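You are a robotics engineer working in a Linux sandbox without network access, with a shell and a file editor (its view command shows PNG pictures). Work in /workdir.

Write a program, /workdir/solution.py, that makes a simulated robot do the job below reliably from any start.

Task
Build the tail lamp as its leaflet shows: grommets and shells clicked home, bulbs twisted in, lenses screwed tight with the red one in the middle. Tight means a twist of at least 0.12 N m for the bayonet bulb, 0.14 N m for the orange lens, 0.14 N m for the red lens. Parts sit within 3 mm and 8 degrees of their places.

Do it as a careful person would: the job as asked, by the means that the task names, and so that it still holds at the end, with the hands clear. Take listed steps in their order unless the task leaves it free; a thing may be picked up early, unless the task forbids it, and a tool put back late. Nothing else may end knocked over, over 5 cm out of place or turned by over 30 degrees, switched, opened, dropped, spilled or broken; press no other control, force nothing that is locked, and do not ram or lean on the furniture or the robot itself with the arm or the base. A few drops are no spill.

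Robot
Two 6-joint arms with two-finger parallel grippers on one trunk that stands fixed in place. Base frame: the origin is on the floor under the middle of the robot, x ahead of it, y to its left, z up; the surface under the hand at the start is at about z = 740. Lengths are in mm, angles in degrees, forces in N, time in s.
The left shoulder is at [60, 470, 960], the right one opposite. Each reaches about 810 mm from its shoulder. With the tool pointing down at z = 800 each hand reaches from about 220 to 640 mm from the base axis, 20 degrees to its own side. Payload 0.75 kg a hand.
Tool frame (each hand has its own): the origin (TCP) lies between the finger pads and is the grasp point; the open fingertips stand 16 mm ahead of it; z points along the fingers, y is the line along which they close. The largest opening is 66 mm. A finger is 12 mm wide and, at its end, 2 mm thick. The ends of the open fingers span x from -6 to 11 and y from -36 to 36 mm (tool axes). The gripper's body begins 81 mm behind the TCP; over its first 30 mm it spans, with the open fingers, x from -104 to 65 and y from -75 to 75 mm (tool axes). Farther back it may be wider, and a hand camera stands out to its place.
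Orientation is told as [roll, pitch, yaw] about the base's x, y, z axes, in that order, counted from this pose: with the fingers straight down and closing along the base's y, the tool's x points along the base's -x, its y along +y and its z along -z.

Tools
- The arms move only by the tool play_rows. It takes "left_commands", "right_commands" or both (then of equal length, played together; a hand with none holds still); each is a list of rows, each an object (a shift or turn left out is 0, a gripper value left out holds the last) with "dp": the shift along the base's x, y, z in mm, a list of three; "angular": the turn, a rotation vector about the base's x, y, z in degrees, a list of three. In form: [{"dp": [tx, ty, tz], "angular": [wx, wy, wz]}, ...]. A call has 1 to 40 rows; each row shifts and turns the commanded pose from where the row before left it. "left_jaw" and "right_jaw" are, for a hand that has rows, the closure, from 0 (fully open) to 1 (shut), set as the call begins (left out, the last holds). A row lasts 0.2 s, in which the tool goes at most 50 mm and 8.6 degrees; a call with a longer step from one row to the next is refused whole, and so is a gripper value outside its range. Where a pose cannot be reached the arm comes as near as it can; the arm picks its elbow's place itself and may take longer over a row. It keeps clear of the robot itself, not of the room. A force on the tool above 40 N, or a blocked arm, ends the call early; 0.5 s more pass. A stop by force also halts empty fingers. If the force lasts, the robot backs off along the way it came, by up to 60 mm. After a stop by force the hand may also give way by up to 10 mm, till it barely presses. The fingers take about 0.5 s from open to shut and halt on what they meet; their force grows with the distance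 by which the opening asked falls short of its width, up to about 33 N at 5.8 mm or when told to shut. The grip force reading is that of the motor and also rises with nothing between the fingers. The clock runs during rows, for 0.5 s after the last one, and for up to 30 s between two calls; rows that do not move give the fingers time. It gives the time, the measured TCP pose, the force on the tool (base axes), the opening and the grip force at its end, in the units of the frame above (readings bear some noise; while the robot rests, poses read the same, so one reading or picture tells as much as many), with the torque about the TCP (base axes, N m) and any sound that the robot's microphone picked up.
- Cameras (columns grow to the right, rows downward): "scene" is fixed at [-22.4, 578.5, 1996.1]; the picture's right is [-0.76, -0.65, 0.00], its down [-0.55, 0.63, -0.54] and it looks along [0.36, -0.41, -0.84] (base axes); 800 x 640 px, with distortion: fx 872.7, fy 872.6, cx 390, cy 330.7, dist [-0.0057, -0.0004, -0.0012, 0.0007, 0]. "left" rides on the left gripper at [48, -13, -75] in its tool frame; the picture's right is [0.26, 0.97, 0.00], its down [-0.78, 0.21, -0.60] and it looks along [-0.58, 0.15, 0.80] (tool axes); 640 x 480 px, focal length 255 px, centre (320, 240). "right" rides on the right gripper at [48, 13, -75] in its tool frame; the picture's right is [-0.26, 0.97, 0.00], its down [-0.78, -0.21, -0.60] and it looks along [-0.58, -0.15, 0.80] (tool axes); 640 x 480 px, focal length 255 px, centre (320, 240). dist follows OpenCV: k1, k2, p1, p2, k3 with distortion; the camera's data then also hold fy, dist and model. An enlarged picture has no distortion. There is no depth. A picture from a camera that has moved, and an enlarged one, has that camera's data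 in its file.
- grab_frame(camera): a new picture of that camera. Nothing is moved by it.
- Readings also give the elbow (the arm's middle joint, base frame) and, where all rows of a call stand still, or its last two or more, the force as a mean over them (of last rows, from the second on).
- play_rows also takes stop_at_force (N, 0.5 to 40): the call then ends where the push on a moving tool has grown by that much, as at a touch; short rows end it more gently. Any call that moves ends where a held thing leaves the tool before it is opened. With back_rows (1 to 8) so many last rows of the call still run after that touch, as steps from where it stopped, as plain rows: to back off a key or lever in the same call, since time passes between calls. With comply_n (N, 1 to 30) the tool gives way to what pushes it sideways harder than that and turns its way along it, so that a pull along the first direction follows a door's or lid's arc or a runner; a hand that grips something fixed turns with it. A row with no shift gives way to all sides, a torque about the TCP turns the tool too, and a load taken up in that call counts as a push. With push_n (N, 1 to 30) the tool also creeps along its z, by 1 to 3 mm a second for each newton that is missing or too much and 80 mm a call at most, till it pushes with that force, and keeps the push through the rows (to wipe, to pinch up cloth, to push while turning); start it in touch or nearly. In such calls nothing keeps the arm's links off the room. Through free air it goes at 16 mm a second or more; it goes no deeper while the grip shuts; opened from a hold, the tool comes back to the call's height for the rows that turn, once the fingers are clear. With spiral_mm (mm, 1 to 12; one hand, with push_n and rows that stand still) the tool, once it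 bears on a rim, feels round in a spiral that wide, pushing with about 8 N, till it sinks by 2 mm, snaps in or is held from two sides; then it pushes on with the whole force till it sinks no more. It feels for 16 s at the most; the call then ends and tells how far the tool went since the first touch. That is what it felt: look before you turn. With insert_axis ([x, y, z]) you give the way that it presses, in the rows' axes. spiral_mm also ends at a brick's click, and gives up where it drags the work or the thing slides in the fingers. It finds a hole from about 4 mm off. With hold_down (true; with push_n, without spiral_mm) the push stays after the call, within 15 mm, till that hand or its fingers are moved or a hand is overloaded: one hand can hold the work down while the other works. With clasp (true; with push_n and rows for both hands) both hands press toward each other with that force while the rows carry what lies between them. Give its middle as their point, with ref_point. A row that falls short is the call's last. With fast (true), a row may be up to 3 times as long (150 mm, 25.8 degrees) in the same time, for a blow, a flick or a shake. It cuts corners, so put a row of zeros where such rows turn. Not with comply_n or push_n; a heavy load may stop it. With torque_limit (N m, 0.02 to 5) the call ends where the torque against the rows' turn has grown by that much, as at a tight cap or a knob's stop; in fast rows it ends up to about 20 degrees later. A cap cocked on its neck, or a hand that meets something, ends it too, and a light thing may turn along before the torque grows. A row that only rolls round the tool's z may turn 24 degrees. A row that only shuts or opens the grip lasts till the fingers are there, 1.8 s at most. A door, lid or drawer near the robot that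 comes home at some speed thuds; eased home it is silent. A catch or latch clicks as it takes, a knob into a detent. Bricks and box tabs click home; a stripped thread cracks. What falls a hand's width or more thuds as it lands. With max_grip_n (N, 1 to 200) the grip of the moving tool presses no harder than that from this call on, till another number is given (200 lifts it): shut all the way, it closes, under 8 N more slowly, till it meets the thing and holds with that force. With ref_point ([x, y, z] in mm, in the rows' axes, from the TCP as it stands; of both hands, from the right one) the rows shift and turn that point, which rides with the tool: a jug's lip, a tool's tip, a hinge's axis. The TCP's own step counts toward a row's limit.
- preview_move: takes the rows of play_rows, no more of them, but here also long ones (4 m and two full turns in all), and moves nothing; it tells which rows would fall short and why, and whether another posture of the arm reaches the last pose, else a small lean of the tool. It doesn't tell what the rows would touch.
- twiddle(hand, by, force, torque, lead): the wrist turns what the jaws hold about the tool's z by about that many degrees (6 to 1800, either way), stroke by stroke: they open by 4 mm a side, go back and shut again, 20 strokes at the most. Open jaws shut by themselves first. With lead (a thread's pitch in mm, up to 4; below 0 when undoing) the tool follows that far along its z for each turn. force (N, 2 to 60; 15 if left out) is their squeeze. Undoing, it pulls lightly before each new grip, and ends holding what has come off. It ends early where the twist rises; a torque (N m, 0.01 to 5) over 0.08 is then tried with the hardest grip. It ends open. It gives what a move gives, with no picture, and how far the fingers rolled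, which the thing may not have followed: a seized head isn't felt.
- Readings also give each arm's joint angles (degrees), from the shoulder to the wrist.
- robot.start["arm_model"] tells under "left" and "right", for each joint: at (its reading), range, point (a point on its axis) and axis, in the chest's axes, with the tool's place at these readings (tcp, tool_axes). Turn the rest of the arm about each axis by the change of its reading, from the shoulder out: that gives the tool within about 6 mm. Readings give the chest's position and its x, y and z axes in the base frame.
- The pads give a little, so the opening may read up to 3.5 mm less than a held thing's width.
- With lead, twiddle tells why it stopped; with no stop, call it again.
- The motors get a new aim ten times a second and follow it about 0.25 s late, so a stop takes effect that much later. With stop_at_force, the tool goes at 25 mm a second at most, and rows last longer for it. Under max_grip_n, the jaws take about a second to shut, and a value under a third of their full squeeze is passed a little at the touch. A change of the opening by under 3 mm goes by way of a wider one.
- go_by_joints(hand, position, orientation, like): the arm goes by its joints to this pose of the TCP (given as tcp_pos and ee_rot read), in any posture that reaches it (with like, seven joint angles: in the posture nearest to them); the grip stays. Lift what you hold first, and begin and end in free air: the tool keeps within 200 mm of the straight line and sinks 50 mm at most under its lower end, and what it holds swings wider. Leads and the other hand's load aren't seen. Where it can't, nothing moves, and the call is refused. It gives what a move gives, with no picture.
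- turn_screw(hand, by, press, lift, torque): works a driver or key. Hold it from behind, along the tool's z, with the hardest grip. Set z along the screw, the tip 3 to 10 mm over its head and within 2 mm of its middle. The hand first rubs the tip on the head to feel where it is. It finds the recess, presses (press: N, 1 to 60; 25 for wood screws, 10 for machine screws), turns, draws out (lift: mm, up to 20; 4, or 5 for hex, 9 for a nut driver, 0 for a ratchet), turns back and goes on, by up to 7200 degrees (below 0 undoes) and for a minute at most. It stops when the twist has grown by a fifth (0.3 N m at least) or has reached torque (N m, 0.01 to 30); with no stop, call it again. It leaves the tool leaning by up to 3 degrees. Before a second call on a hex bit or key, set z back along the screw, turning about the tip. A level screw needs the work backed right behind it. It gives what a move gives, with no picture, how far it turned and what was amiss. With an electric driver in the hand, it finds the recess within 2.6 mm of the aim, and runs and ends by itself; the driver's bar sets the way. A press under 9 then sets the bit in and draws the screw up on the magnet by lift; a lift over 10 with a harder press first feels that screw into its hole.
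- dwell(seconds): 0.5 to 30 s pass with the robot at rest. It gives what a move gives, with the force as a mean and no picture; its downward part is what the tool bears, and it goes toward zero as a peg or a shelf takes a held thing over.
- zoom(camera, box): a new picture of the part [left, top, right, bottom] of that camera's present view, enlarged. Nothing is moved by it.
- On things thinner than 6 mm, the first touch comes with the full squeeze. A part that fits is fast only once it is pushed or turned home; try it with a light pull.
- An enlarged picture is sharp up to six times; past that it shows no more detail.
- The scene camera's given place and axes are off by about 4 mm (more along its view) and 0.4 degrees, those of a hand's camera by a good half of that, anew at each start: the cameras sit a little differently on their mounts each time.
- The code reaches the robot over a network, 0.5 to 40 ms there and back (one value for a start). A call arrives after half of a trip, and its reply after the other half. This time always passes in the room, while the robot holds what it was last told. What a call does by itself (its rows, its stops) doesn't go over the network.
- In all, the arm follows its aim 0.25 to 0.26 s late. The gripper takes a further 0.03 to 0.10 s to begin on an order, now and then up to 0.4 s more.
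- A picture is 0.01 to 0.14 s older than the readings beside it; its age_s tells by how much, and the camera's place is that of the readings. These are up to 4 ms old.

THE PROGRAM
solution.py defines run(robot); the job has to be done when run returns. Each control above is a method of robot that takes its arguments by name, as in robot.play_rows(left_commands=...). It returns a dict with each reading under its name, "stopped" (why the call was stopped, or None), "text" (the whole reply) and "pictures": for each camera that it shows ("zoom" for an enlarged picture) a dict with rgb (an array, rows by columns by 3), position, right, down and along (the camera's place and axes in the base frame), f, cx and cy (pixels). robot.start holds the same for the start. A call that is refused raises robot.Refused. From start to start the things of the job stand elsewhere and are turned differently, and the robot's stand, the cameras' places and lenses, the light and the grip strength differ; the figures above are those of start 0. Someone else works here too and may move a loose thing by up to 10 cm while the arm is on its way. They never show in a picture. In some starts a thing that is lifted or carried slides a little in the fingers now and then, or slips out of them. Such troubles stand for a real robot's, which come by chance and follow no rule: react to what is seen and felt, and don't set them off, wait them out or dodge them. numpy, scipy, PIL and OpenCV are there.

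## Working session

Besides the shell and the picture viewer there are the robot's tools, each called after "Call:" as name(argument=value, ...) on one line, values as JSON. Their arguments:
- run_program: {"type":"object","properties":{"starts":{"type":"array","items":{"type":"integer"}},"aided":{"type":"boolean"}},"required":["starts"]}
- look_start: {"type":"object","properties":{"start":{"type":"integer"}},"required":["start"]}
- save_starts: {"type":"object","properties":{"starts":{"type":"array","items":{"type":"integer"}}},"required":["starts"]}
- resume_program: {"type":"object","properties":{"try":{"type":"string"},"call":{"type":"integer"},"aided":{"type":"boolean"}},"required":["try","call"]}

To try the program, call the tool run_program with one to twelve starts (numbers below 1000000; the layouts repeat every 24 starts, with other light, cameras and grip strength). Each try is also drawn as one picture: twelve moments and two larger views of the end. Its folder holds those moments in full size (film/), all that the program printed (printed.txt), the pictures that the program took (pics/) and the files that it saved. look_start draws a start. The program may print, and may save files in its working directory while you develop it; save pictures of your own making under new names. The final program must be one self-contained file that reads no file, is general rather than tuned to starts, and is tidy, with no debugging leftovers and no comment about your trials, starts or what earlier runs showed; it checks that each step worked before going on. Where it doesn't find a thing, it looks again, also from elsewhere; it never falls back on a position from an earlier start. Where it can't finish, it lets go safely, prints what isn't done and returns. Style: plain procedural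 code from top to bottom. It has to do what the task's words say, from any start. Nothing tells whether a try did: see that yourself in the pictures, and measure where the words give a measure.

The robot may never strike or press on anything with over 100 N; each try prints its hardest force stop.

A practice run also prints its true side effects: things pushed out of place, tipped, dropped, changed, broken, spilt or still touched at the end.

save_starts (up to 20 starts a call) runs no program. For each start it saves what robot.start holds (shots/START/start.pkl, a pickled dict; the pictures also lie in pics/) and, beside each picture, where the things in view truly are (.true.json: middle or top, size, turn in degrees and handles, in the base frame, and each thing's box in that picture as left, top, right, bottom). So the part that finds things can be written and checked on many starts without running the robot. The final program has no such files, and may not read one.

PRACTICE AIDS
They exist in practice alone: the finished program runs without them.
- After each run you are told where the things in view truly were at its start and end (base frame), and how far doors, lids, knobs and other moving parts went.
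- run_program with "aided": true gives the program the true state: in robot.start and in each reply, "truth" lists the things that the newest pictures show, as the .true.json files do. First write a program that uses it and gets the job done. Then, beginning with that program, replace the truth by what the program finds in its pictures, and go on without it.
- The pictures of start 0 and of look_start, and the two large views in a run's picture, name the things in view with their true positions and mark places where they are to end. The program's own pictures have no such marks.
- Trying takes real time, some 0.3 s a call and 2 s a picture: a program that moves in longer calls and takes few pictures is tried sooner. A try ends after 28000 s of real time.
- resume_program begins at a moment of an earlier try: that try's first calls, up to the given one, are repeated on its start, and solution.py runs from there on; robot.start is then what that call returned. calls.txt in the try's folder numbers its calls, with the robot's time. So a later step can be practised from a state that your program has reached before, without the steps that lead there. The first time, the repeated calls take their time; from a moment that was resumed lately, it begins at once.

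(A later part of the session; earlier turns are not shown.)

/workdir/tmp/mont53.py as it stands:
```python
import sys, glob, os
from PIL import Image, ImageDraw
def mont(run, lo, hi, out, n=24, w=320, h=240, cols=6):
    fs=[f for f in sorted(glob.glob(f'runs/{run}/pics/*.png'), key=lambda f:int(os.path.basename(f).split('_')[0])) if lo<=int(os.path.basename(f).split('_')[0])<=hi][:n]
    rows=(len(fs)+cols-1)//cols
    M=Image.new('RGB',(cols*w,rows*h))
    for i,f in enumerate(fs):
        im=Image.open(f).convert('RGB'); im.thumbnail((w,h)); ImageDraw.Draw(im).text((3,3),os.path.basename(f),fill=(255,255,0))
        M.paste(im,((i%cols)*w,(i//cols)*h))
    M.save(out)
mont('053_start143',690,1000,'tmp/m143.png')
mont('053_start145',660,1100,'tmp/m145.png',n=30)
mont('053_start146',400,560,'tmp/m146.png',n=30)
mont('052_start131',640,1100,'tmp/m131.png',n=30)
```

View /workdir/tmp/m143.png

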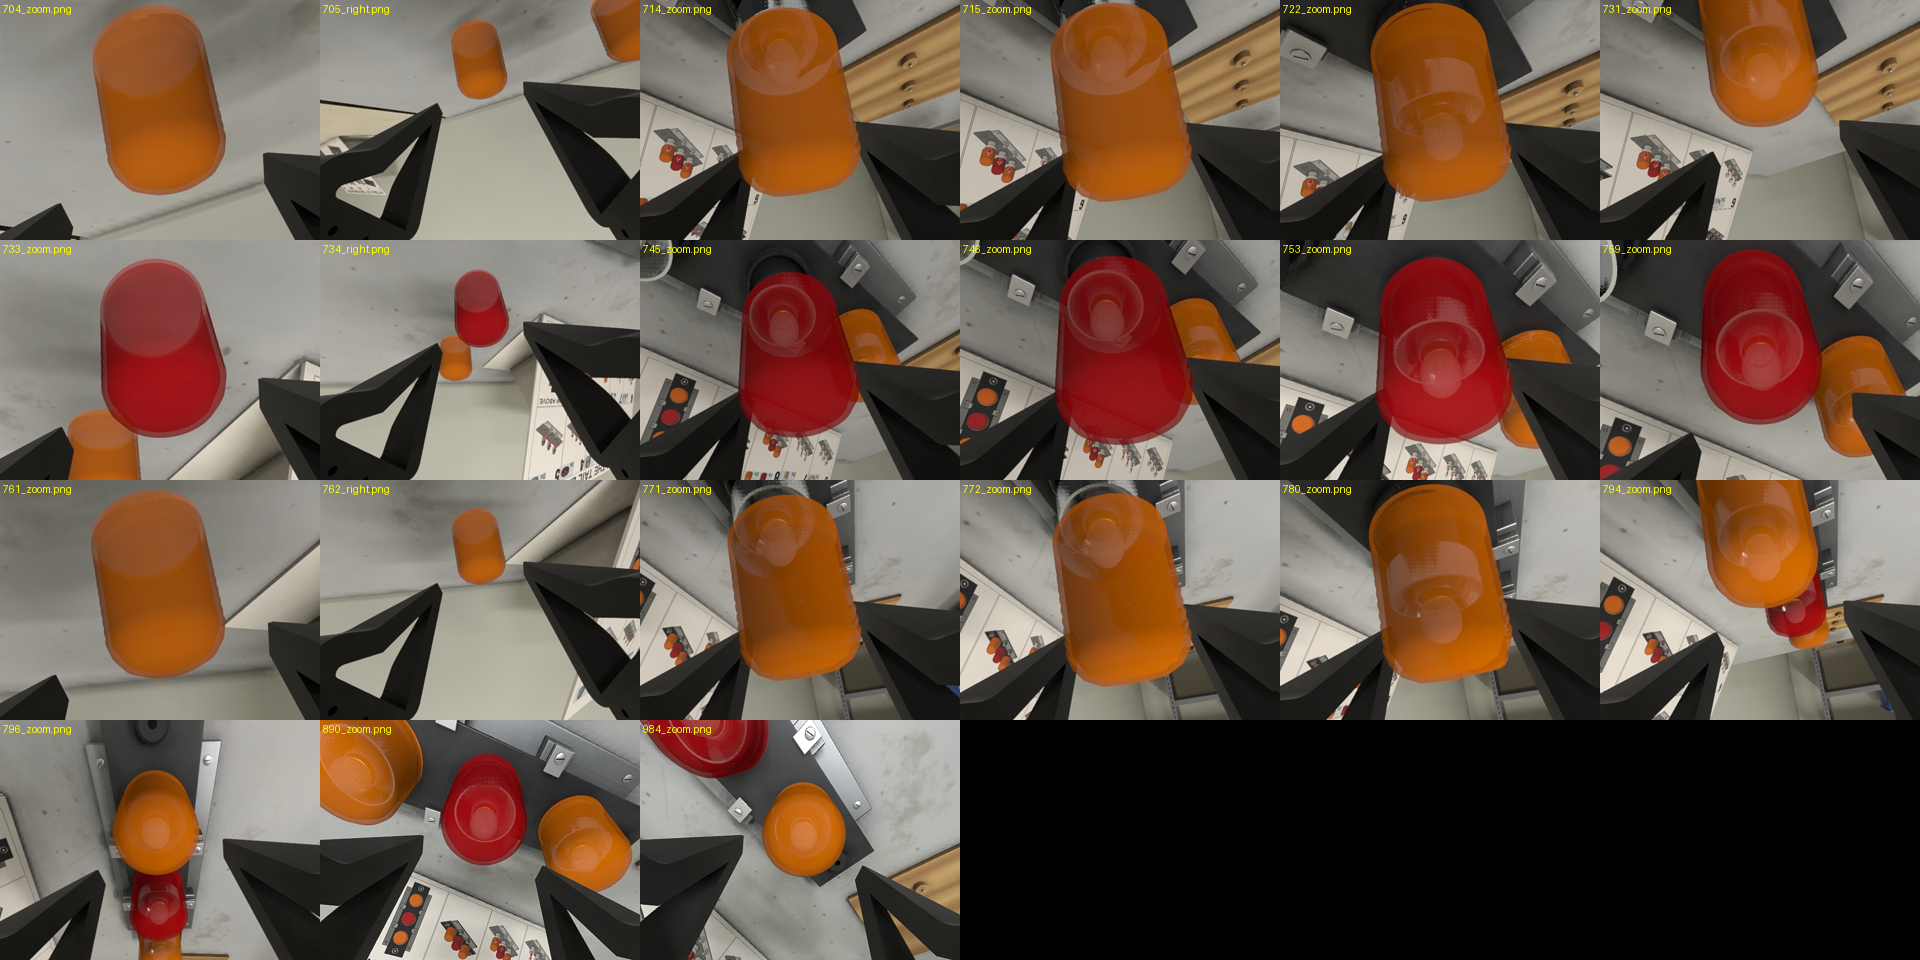

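View /workdir/tmp/m145.png

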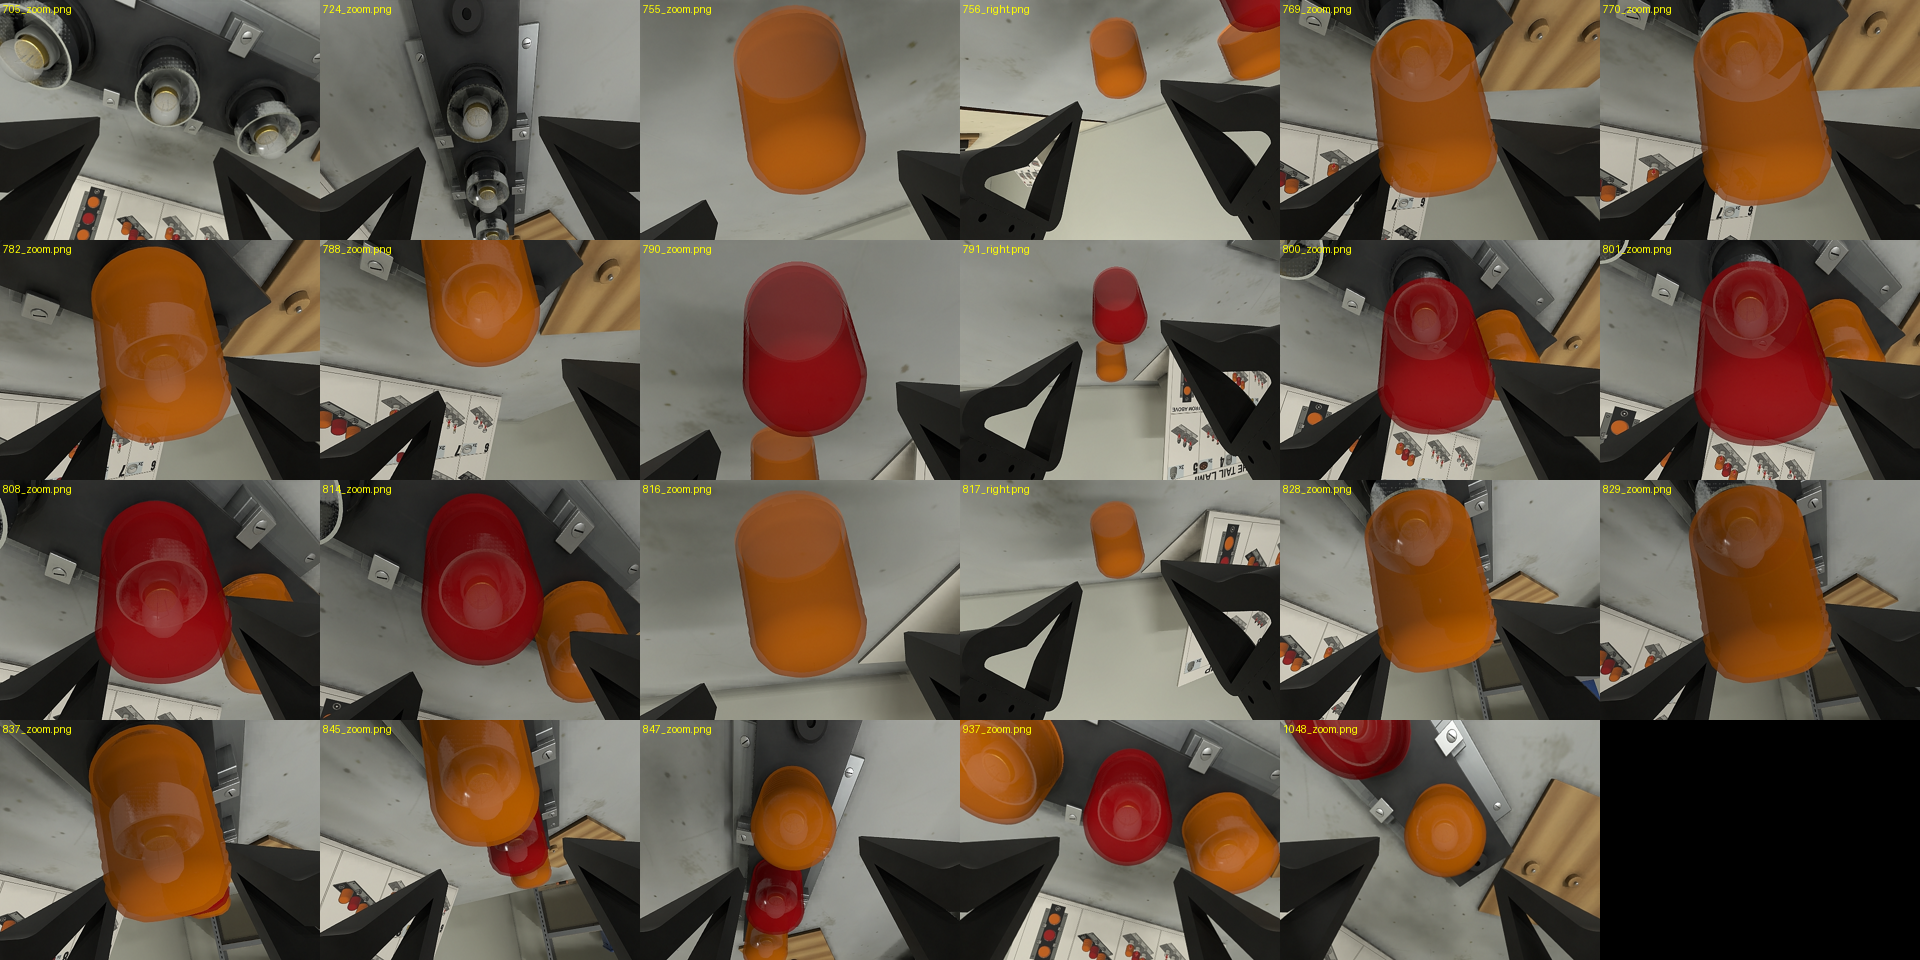

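View /workdir/tmp/m146.png

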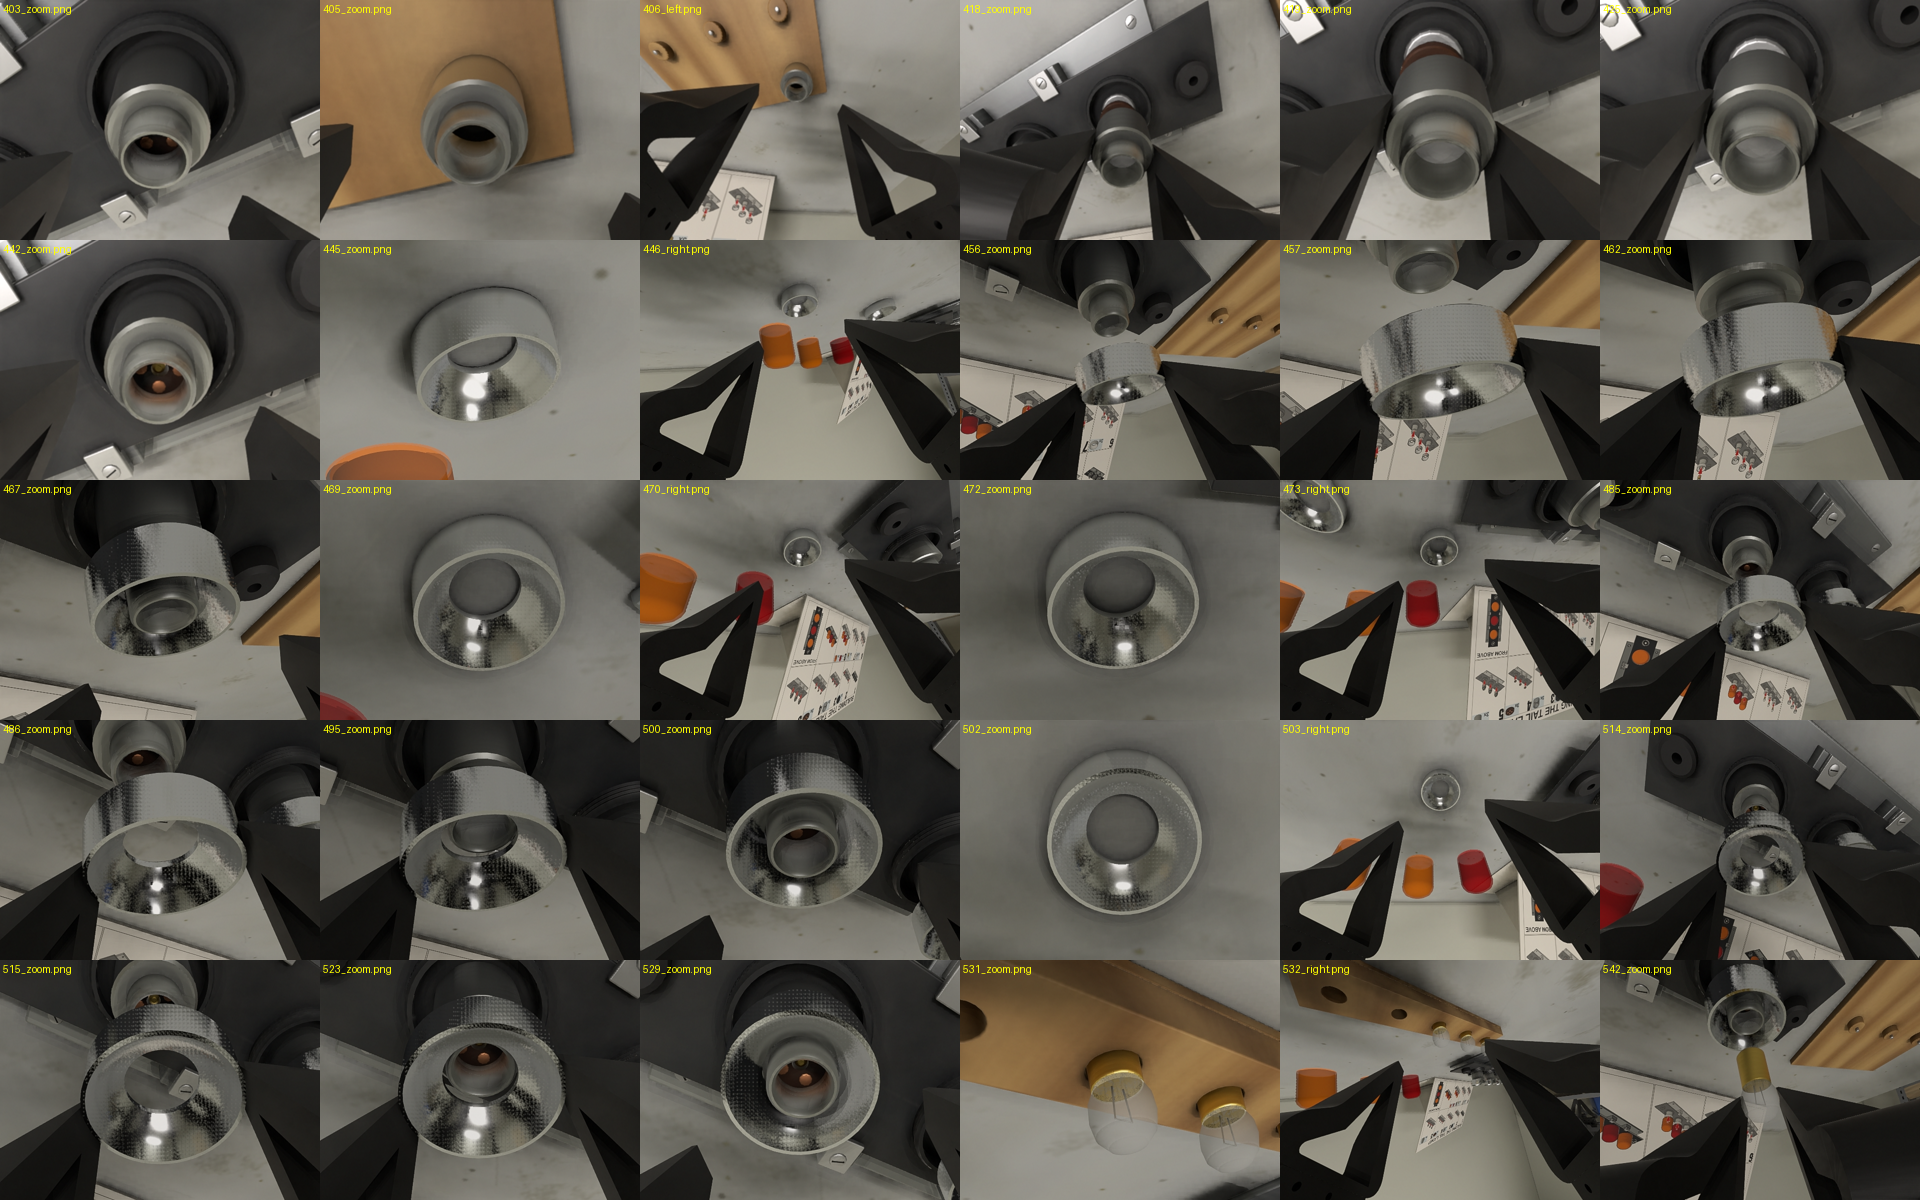

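View /workdir/tmp/m131.png

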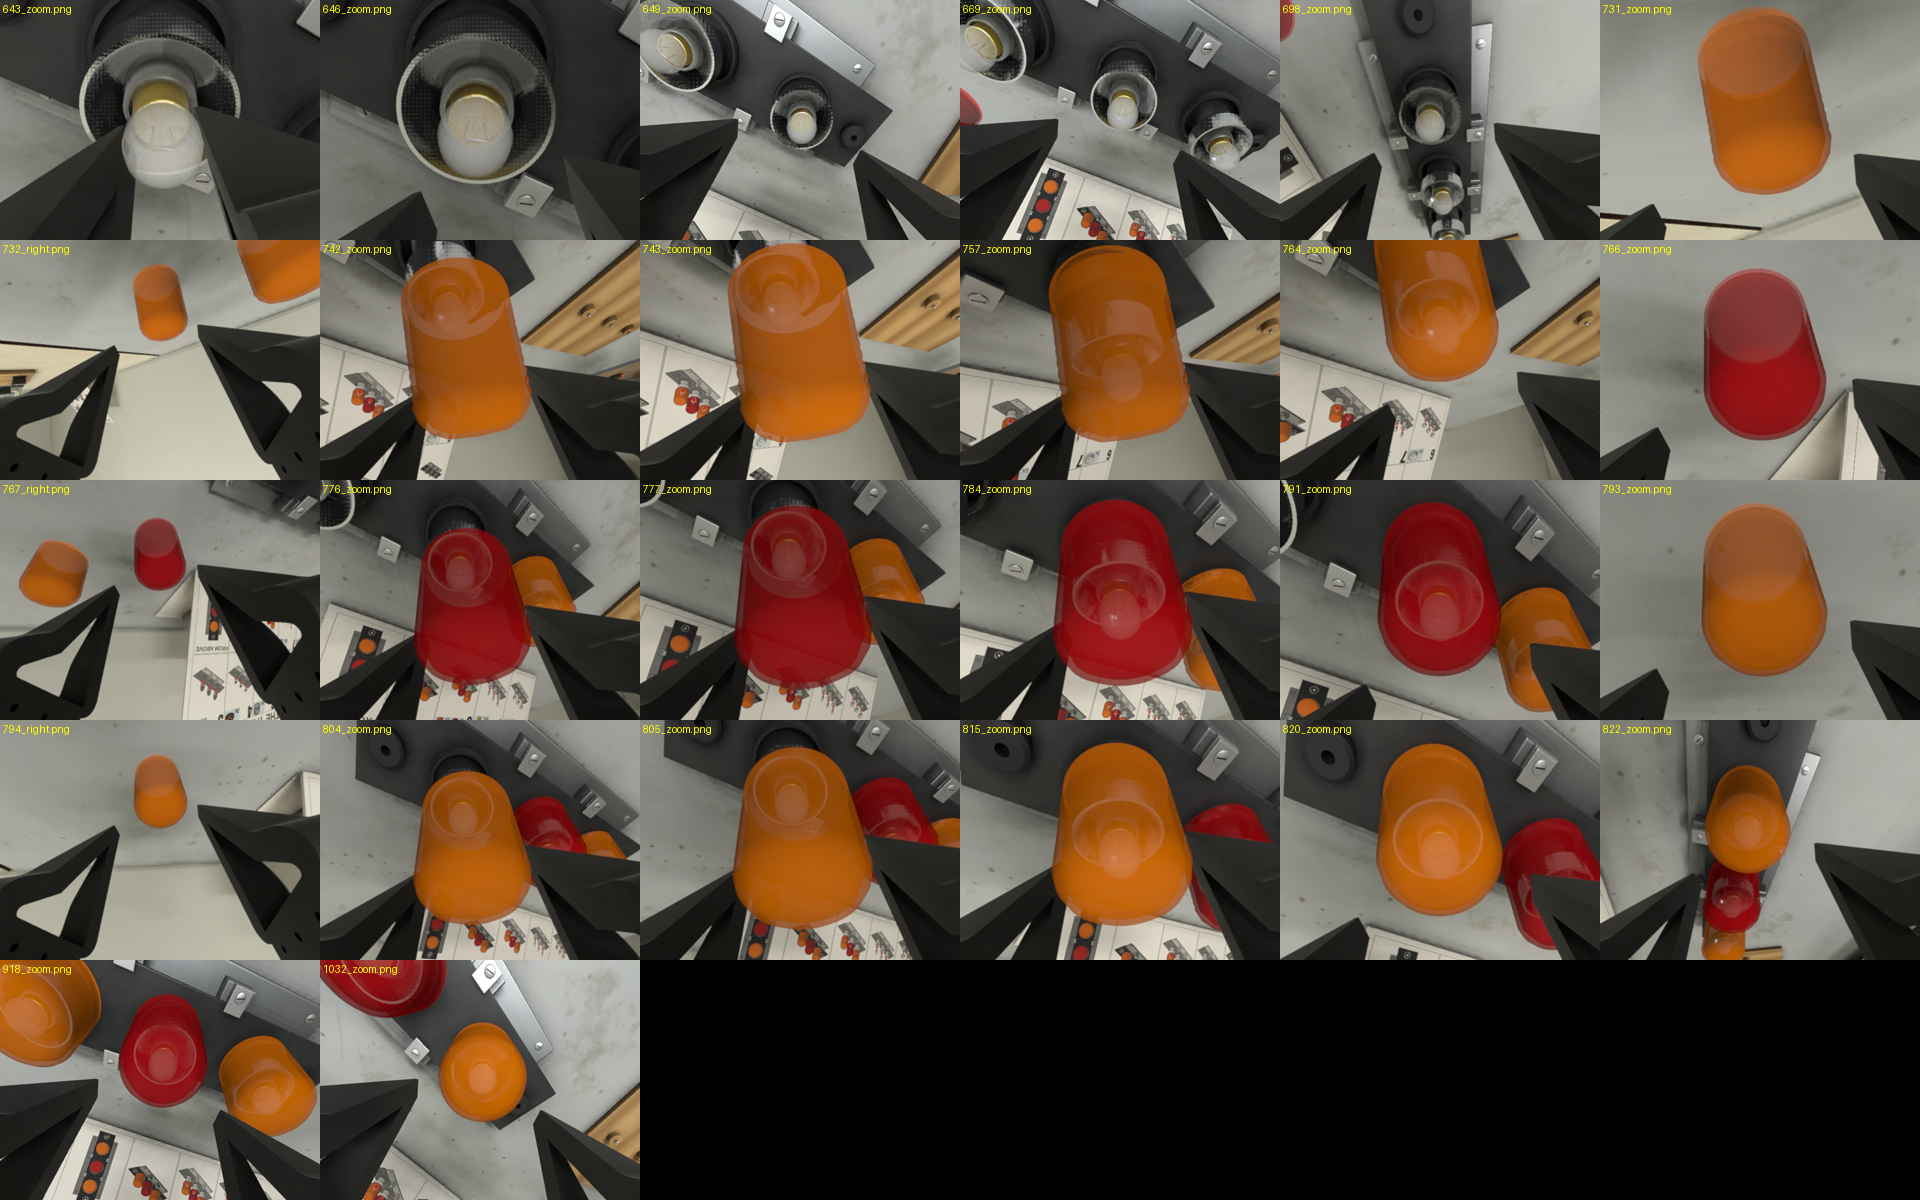

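```bash
cd /workdir; sed -n 150,215p solution.py; sed -n 640,662p runs/053_start145/calls.txt | tr '\n' ';'; echo; sed -n 905,925p runs/052_start132/calls.txt | tr '\n' ';'; echo
for r in 053_start143 053_start144 053_start141 053_start146; do echo $r; ls runs/$r/pics/*.png | xargs -n1 basename | sort -n | sed 's/.png//; s/_zoom/z/; s/_right/R/; s/_left/L/; s/_scene/S/' | tr '\n' ' '; echo; done
cat >> tmp/mont53.py <<'EOF'
mont('053_start145',600,730,'tmp/m145b.png',n=18)
EOF
python3 tmp/mont53.py
```

```text
    plate = w.estimate[PLATE]
    return plate[:3] + rz(plate[3]) @ [x, y, z]


# ---------------------------------------------------------------- moving

def read_pose(reply, hand):
    axes = Rotation.from_euler("xyz", reply[hand + "_ee_rot"], degrees=True).as_matrix() @ DOWNWARD
    return np.array(reply[hand + "_tcp_pos"], float), axes


def note(w, reply):
    """Takes over the readings and the sounds of a reply."""
    for hand in HANDS:
        arm = w.arm[hand]
        arm.pose = read_pose(reply, hand)
        arm.q = inverse(hand, *arm.pose)
        arm.gap = reply[hand + "_finger_gap"]
        arm.load = reply[hand + "_contact_force"][2]
        arm.twist = reply[hand + "_moment"][2]
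    for sound in re.findall("snap|pop", str(reply.get("heard"))):
        w.snaps += sound == "snap"
        w.popped = max(w.popped + (1 if sound == "pop" else -1), 0)


def new_world(robot):
    w = SimpleNamespace(robot=robot, arm={}, working="left", loose=[], built=[], holders=[], shunned=[],
                        clicked={}, snaps=0, popped=0)
    w.estimate = np.r_[np.zeros(32), 500.0, 0.0, PLATE_TOP, 0.0]
    w.spread = np.diag(np.r_[ARM_SPREAD, ARM_SPREAD, 100, 100, 0.3, 10] ** 2)
    for hand in HANDS:
        tcp, axes = read_pose(robot.start, hand)
        camera = robot.start["pictures"][hand]
        w.arm[hand] = SimpleNamespace(aim=None, ahead=np.zeros(6), heading=0.0, tilt=0.0, held=None,
                                      f=camera["f"], centre=np.array([camera["cx"], camera["cy"]]),
                                      mount=(axes.T @ (camera["position"] - tcp), axes.T @ camera_axes(camera)))
    note(w, robot.start)
    return w


def aim_of(w, hand):
    return inverse(hand, *w.arm[hand].aim)


def take_aim(w, hand):
    """Sets the arm's aim outright to where it stands in free air; rows only tell changes of the aim."""
    arm = w.arm[hand]
    q = arm.q - sag(arm.q)
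    arm.aim, arm.ahead = forward(hand, q), np.zeros(6)
    angles = Rotation.from_matrix(arm.aim[1] @ DOWNWARD).as_euler("xyz", degrees=True)
    try:
        note(w, w.robot.go_by_joints(hand=hand, position=arm.aim[0].tolist(), orientation=angles.tolist(),
                                     like=np.insert(q, 2, 0).tolist()))
    except w.robot.Refused:
        pass


def send(w, hand, aims, **options):
    """Plays the rows that lead the aim through these joint angles."""
    arm = w.arm[hand]
    poses = [arm.aim]
    for q in aims:
        (place, axes), (goal, goal_axes) = poses[-1], forward(hand, q)
        turn = turn_of(goal_axes @ axes.T)
        count = 1 + int(max(np.linalg.norm(goal - place) / 48, np.linalg.norm(turn) / 8.3))
        poses += [(place + (goal - place) * k / count, turned(turn * k / count) @ axes) for k in range(1, count + 1)]
640 844.0 s play_rows;641 845.8 s play_rows;642 847.5 s play_rows;643 849.2 s play_rows;644 850.9 s play_rows;645 852.6 s play_rows;646 854.5 s play_rows;647 856.2 s play_rows;648 857.9 s play_rows;649 859.0 s play_rows;650 861.1 s play_rows;651 861.8 s go_by_joints;652 867.2 s play_rows;653 867.2 s zoom;654 869.3 s play_rows;655 870.2 s play_rows;656 871.2 s play_rows;657 872.7 s play_rows;658 874.4 s play_rows;659 876.3 s play_rows;660 878.0 s play_rows;661 879.8 s play_rows;662 881.5 s play_rows;
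905 1291.2 s play_rows;906 1292.3 s play_rows;907 1294.8 s play_rows;908 1299.5 s play_rows;909 1299.5 s zoom;910 1301.9 s play_rows;911 1303.4 s play_rows;912 1305.3 s play_rows;913 1307.2 s play_rows;914 1308.6 s play_rows;915 1310.0 s play_rows;916 1312.1 s play_rows;917 1312.8 s go_by_joints;918 1315.6 s play_rows;919 1315.6 s zoom;920 1318.0 s play_rows;921 1318.9 s play_rows;922 1319.8 s play_rows;923 1320.5 s play_rows;924 1321.2 s play_rows;925 1321.9 s play_rows;
053_start143
000L 000R 000S 006R 008R 011R 013R 016R 020L 023L 026L 028L 031L 033z 036z 040z 042z 045z 047z 050z 052z 055z 058z 059R 069z 070z 076z 093z 105z 106R 116z 134z 135L 148z 149z 158z 164z 179z 180L 191z 192z 206z 209z 210L 220z 221z 232z 235z 236L 245z 246z 258z 260z 261L 269z 270z 277z 286z 288z 289L 300z 301z 305z 315z 318z 319L 328z 329z 334z 343z 345z 346L 355z 356z 361z 378z 381z 382L 390z 391z 398z 418z 420z 421L 432z 433z 445z 463z 467z 468R 478z 479z 485z 494z 496z 497R 507z 508z 514z 520z 522z 523R 532z 533z 538z 547z 549z 550R 559z 560z 565z 572z 576z 578z 579R 589z 590z 598z 606z 609z 611z 612R 622z 623z 627z 635z 639z 642z 661z 680z 704z 705R 714z 715z 722z 731z 733z 734R 745z 746z 753z 759z 761z 762R 771z 772z 780z 794z 796z 890z 984z 
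053_start144
000L 000R 000S 006R 008R 011R 013R 016R 020L 023L 026L 028L 031L 033z 036z 040z 042z 045z 047z 050z 053z 056z 059z 062z 064z 067z 069z 072z 074z 077z 079z 080R 091z 092z 102z 109z 121z 122R 132z 147z 148L 158z 159z 164z 172z 184z 185L 193z 194z 208z 211z 212L 221z 222z 236z 238z 239L 248z 249z 265z 267z 268L 276z 277z 282z 296z 298z 299L 306z 307z 313z 323z 325z 326L 336z 337z 342z 349z 352z 353L 361z 362z 369z 389z 391z 392L 403z 404z 412z 431z 433z 434L 442z 443z 446z 463z 466z 467R 476z 477z 481z 488z 490z 491R 500z 501z 510z 518z 520z 521R 530z 531z 541z 547z 550z 551L 564z 565z 570z 578z 581z 583z 584L 594z 595z 603z 610z 613z 616z 617R 626z 627z 634z 641z 644z 647z 669z 690z 707z 708R 717z 718z 725z 733z 735z 736R 745z 746z 757z 765z 767z 768R 776z 777z 787z 792z 794z 884z 995z 
053_start141
000L 000R 000S 006R 008R 011R 013R 016R 020L 023L 026L 028L 031L 033z 036z 040z 042z 045z 047z 050z 052z 053R 063z 064z 072z 080z 091z 092R 105z 123z 124L 135z 136L 137z 140z 141L 153z 154z 164z 173z 186z 187L 196z 197z 210z 213z 214L 221z 222z 236z 239z 240L 248z 249z 263z 265z 266L 275z 276z 281z 291z 293z 294L 303z 304z 311z 319z 322z 323L 332z 333z 338z 346z 348z 349L 358z 359z 367z 383z 386z 387L 395z 396z 401z 419z 421z 422L 429z 430z 434z 449z 452z 453R 463z 464z 471z 479z 482z 483R 492z 493z 500z 512z 514z 515R 526z 527z 538z 545z 548z 549L 559z 560z 567z 574z 577z 579z 580L 590z 591z 597z 610z 613z 616z 617R 626z 627z 635z 641z 644z 647z 670z 703z 722z 723R 733z 734z 745z 752z 754z 755R 766z 767z 775z 781z 783z 784R 793z 794z 807z 818z 827z 829z 943z 1044z 
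053_start146
000L 000R 000S 006R 009R 012R 014R 017R 021L 024L 027L 029L 032L 034z 037z 041z 043z 046z 048z 051z 052R 064z 065z 071z 078z 089z 090R 100z 115z 116L 126z 127z 135z 144z 155z 156L 166z 167z 189z 192z 193L 195z 196L 206z 207z 220z 222z 223L 231z 232z 245z 247z 248L 257z 258z 266z 276z 278z 279L 289z 290z 294z 303z 306z 307L 316z 317z 326z 333z 335z 336L 345z 346z 354z 371z 373z 374L 381z 382z 388z 403z 405z 406L 418z 419z 425z 442z 445z 446R 456z 457z 462z 467z 469z 470R 472z 473R 485z 486z 495z 500z 502z 503R 514z 515z 523z 529z 531z 532R 542z 543z 554z 561z 564z 567z 568R 578z 579z 586z 599z 603z 605z 606R 616z 617z 628z 636z 640z 643z 662z 682z 701z 702R 713z 714z 727z 732z 734z 735R 744z 745z 757z 764z 766z 767R 778z 779z 790z 798z 801z 900z 1011z 
```

View /workdir/tmp/m145b.png

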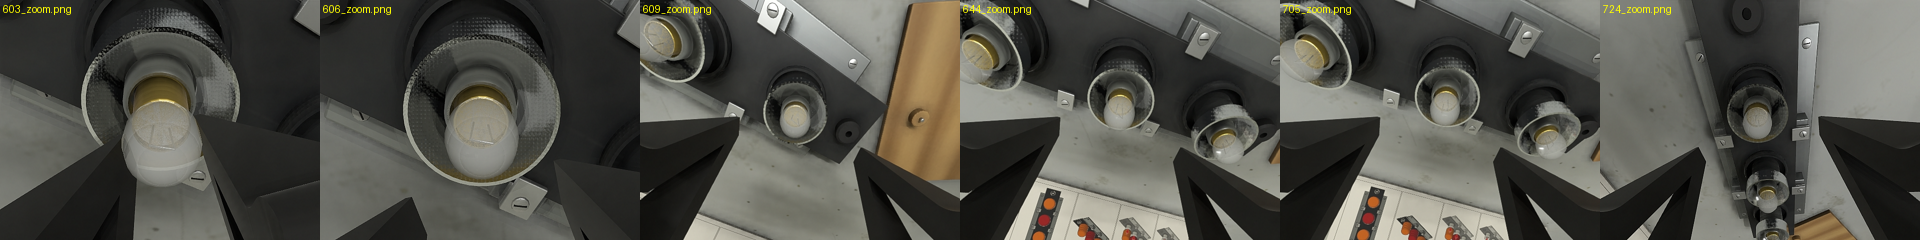

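```bash
cd /workdir; grep -n "take_aim" solution.py; for n in $(grep -n "    take_aim" solution.py | cut -d: -f1); do echo ----; sed -n "$((n-14)),$((n+5))p" solution.py; done; cat > tmp/m2.py <<'EOF'
from PIL import Image, ImageDraw
import glob,os
items=[('053_start141',[135,136,137,140,141,153,807,818,827,829]),('053_start146',[192,193,195,196,469,470,472,473])]
fs=[]
for r,ns in items:
    for n in ns:
        fs+= [(r,f) for f in glob.glob(f'runs/{r}/pics/{n:03d}_*.png')]
M=Image.new('RGB',(6*320,3*240))
for i,(r,f) in enumerate(fs[:18]):
    im=Image.open(f).convert('RGB'); im.thumbnail((320,240)); ImageDraw.Draw(im).text((3,3),r[-3:]+' '+os.path.basename(f),fill=(255,255,0)); M.paste(im,((i%6)*320,(i//6)*240))
M.save('tmp/m2.png')
EOF
python3 tmp/m2.py; grep -nE "open\(|pickle|truth|imwrite|\.save\(" solution.py; cmp solution.py tmp/final_052.py && echo same
```

```text
194:def take_aim(w, hand):
299:        take_aim(w, hand)
1567:    take_aim(w, hand)
1593:        take_aim(w, hand)
----

def carry(w, hand, point, heading, tilt, tip=PAD, level=865, **options):
    """Moves tip up to the level, across by the joints, and down to point."""
    arm, here = w.arm[hand], tip_place(w, hand, tip)
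    lifted = reaching(w, hand, np.r_[here[:2], max(here[2], level)], arm.heading, arm.tilt, tip)
    above = reaching(w, hand, np.r_[point[:2], max(point[2], level)], heading, tilt, tip)
    up, down = straight_from_here(w, hand, lifted, tip), straight(w, hand, above, (point, heading, tilt), tip)
    across = np.linspace(up[-1], down[0], 32)
    for q in across[1:-1]:
        place = tip_place(w, hand, tip, q)
        q[1] -= np.degrees(max(level - place[2], 0) / np.linalg.norm((place - shoulder(hand))[:2]))
    follow(w, hand, np.vstack([up, across, down]), 28, **options)
    arm.heading, arm.tilt = heading, tilt
    if np.linalg.norm(tip_place(w, hand, tip) - point) > 14:
        take_aim(w, hand)
        glide(w, hand, point, tip)


def nudge(w, hand, shift, tip=PAD):
    """Shifts tip a little with the shoulder and the wrist, which answer best to small steps."""
----
            leave(w, hand, point[2] - kind.grip + kind.height)
            return
    raise Trouble("the %s does not get tight" % kind.name)


# ---------------------------------------------------------------- the job

def free_hand(w):
    """Gets the working hand clear and empty after a mishap."""
    hand = w.working
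    arm, place = w.arm[hand], tip_place(w, hand)
    if not holding(w, hand):
        let_go(w, hand, min(arm.gap + 10, OPENING))
    glide(w, hand, np.r_[place[:2], max(place[2], level_over(w) + 15 + 45 * holding(w, hand))], speed=10)
    take_aim(w, hand)
    if holding(w, hand):
        spots = free_spots(w, arm.held.kind) or [np.array([300.0, 0.0, TABLE])]
        set_down(w, hand, max(spots, key=lambda spot: best_stand(w, hand, spot, slant_of(arm.held.kind))[0]))


----
                mend(w, y)
            step(w, kind, y)
            return mend(w, y)
        except Lost:
            if attempt:
                raise
        except Trouble:
            if attempt == 3:
                raise


def prepare(w):
    """Calibrates both arms on the plate and finds the parts."""
    for hand in HANDS:
        take_aim(w, hand)
    for hand in HANDS[::-1]:
        call_on(w, hand)
        calibrate(w, hand)
    for hand, centre in (("left", (440, 290)), ("right", (500, -240))):
        survey(w, hand, KINDS[hand], np.array(centre))
same
```

View /workdir/tmp/m2.png

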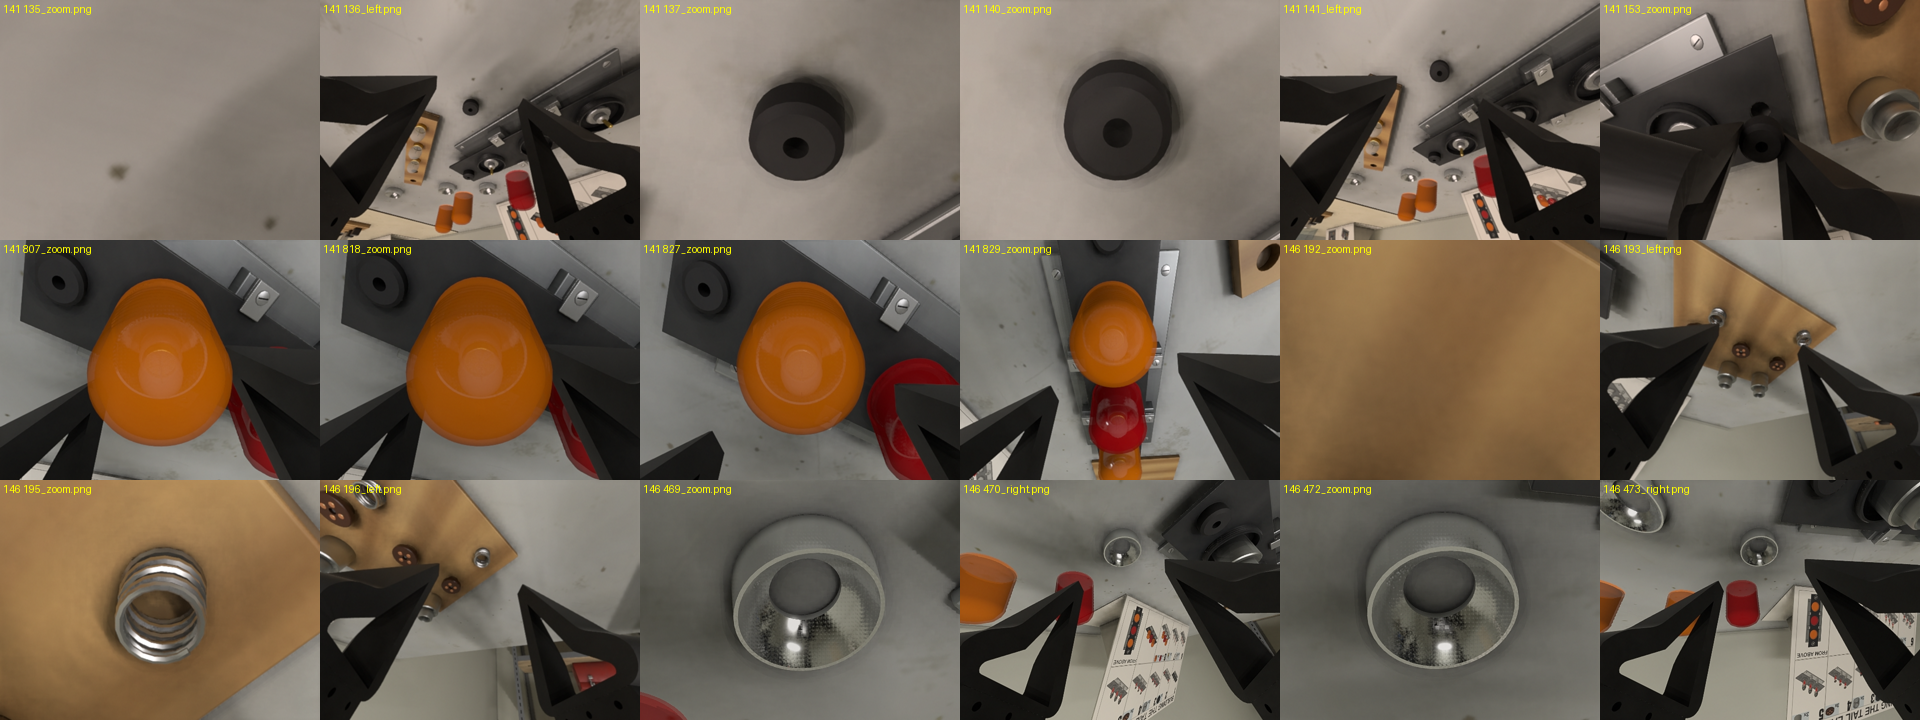

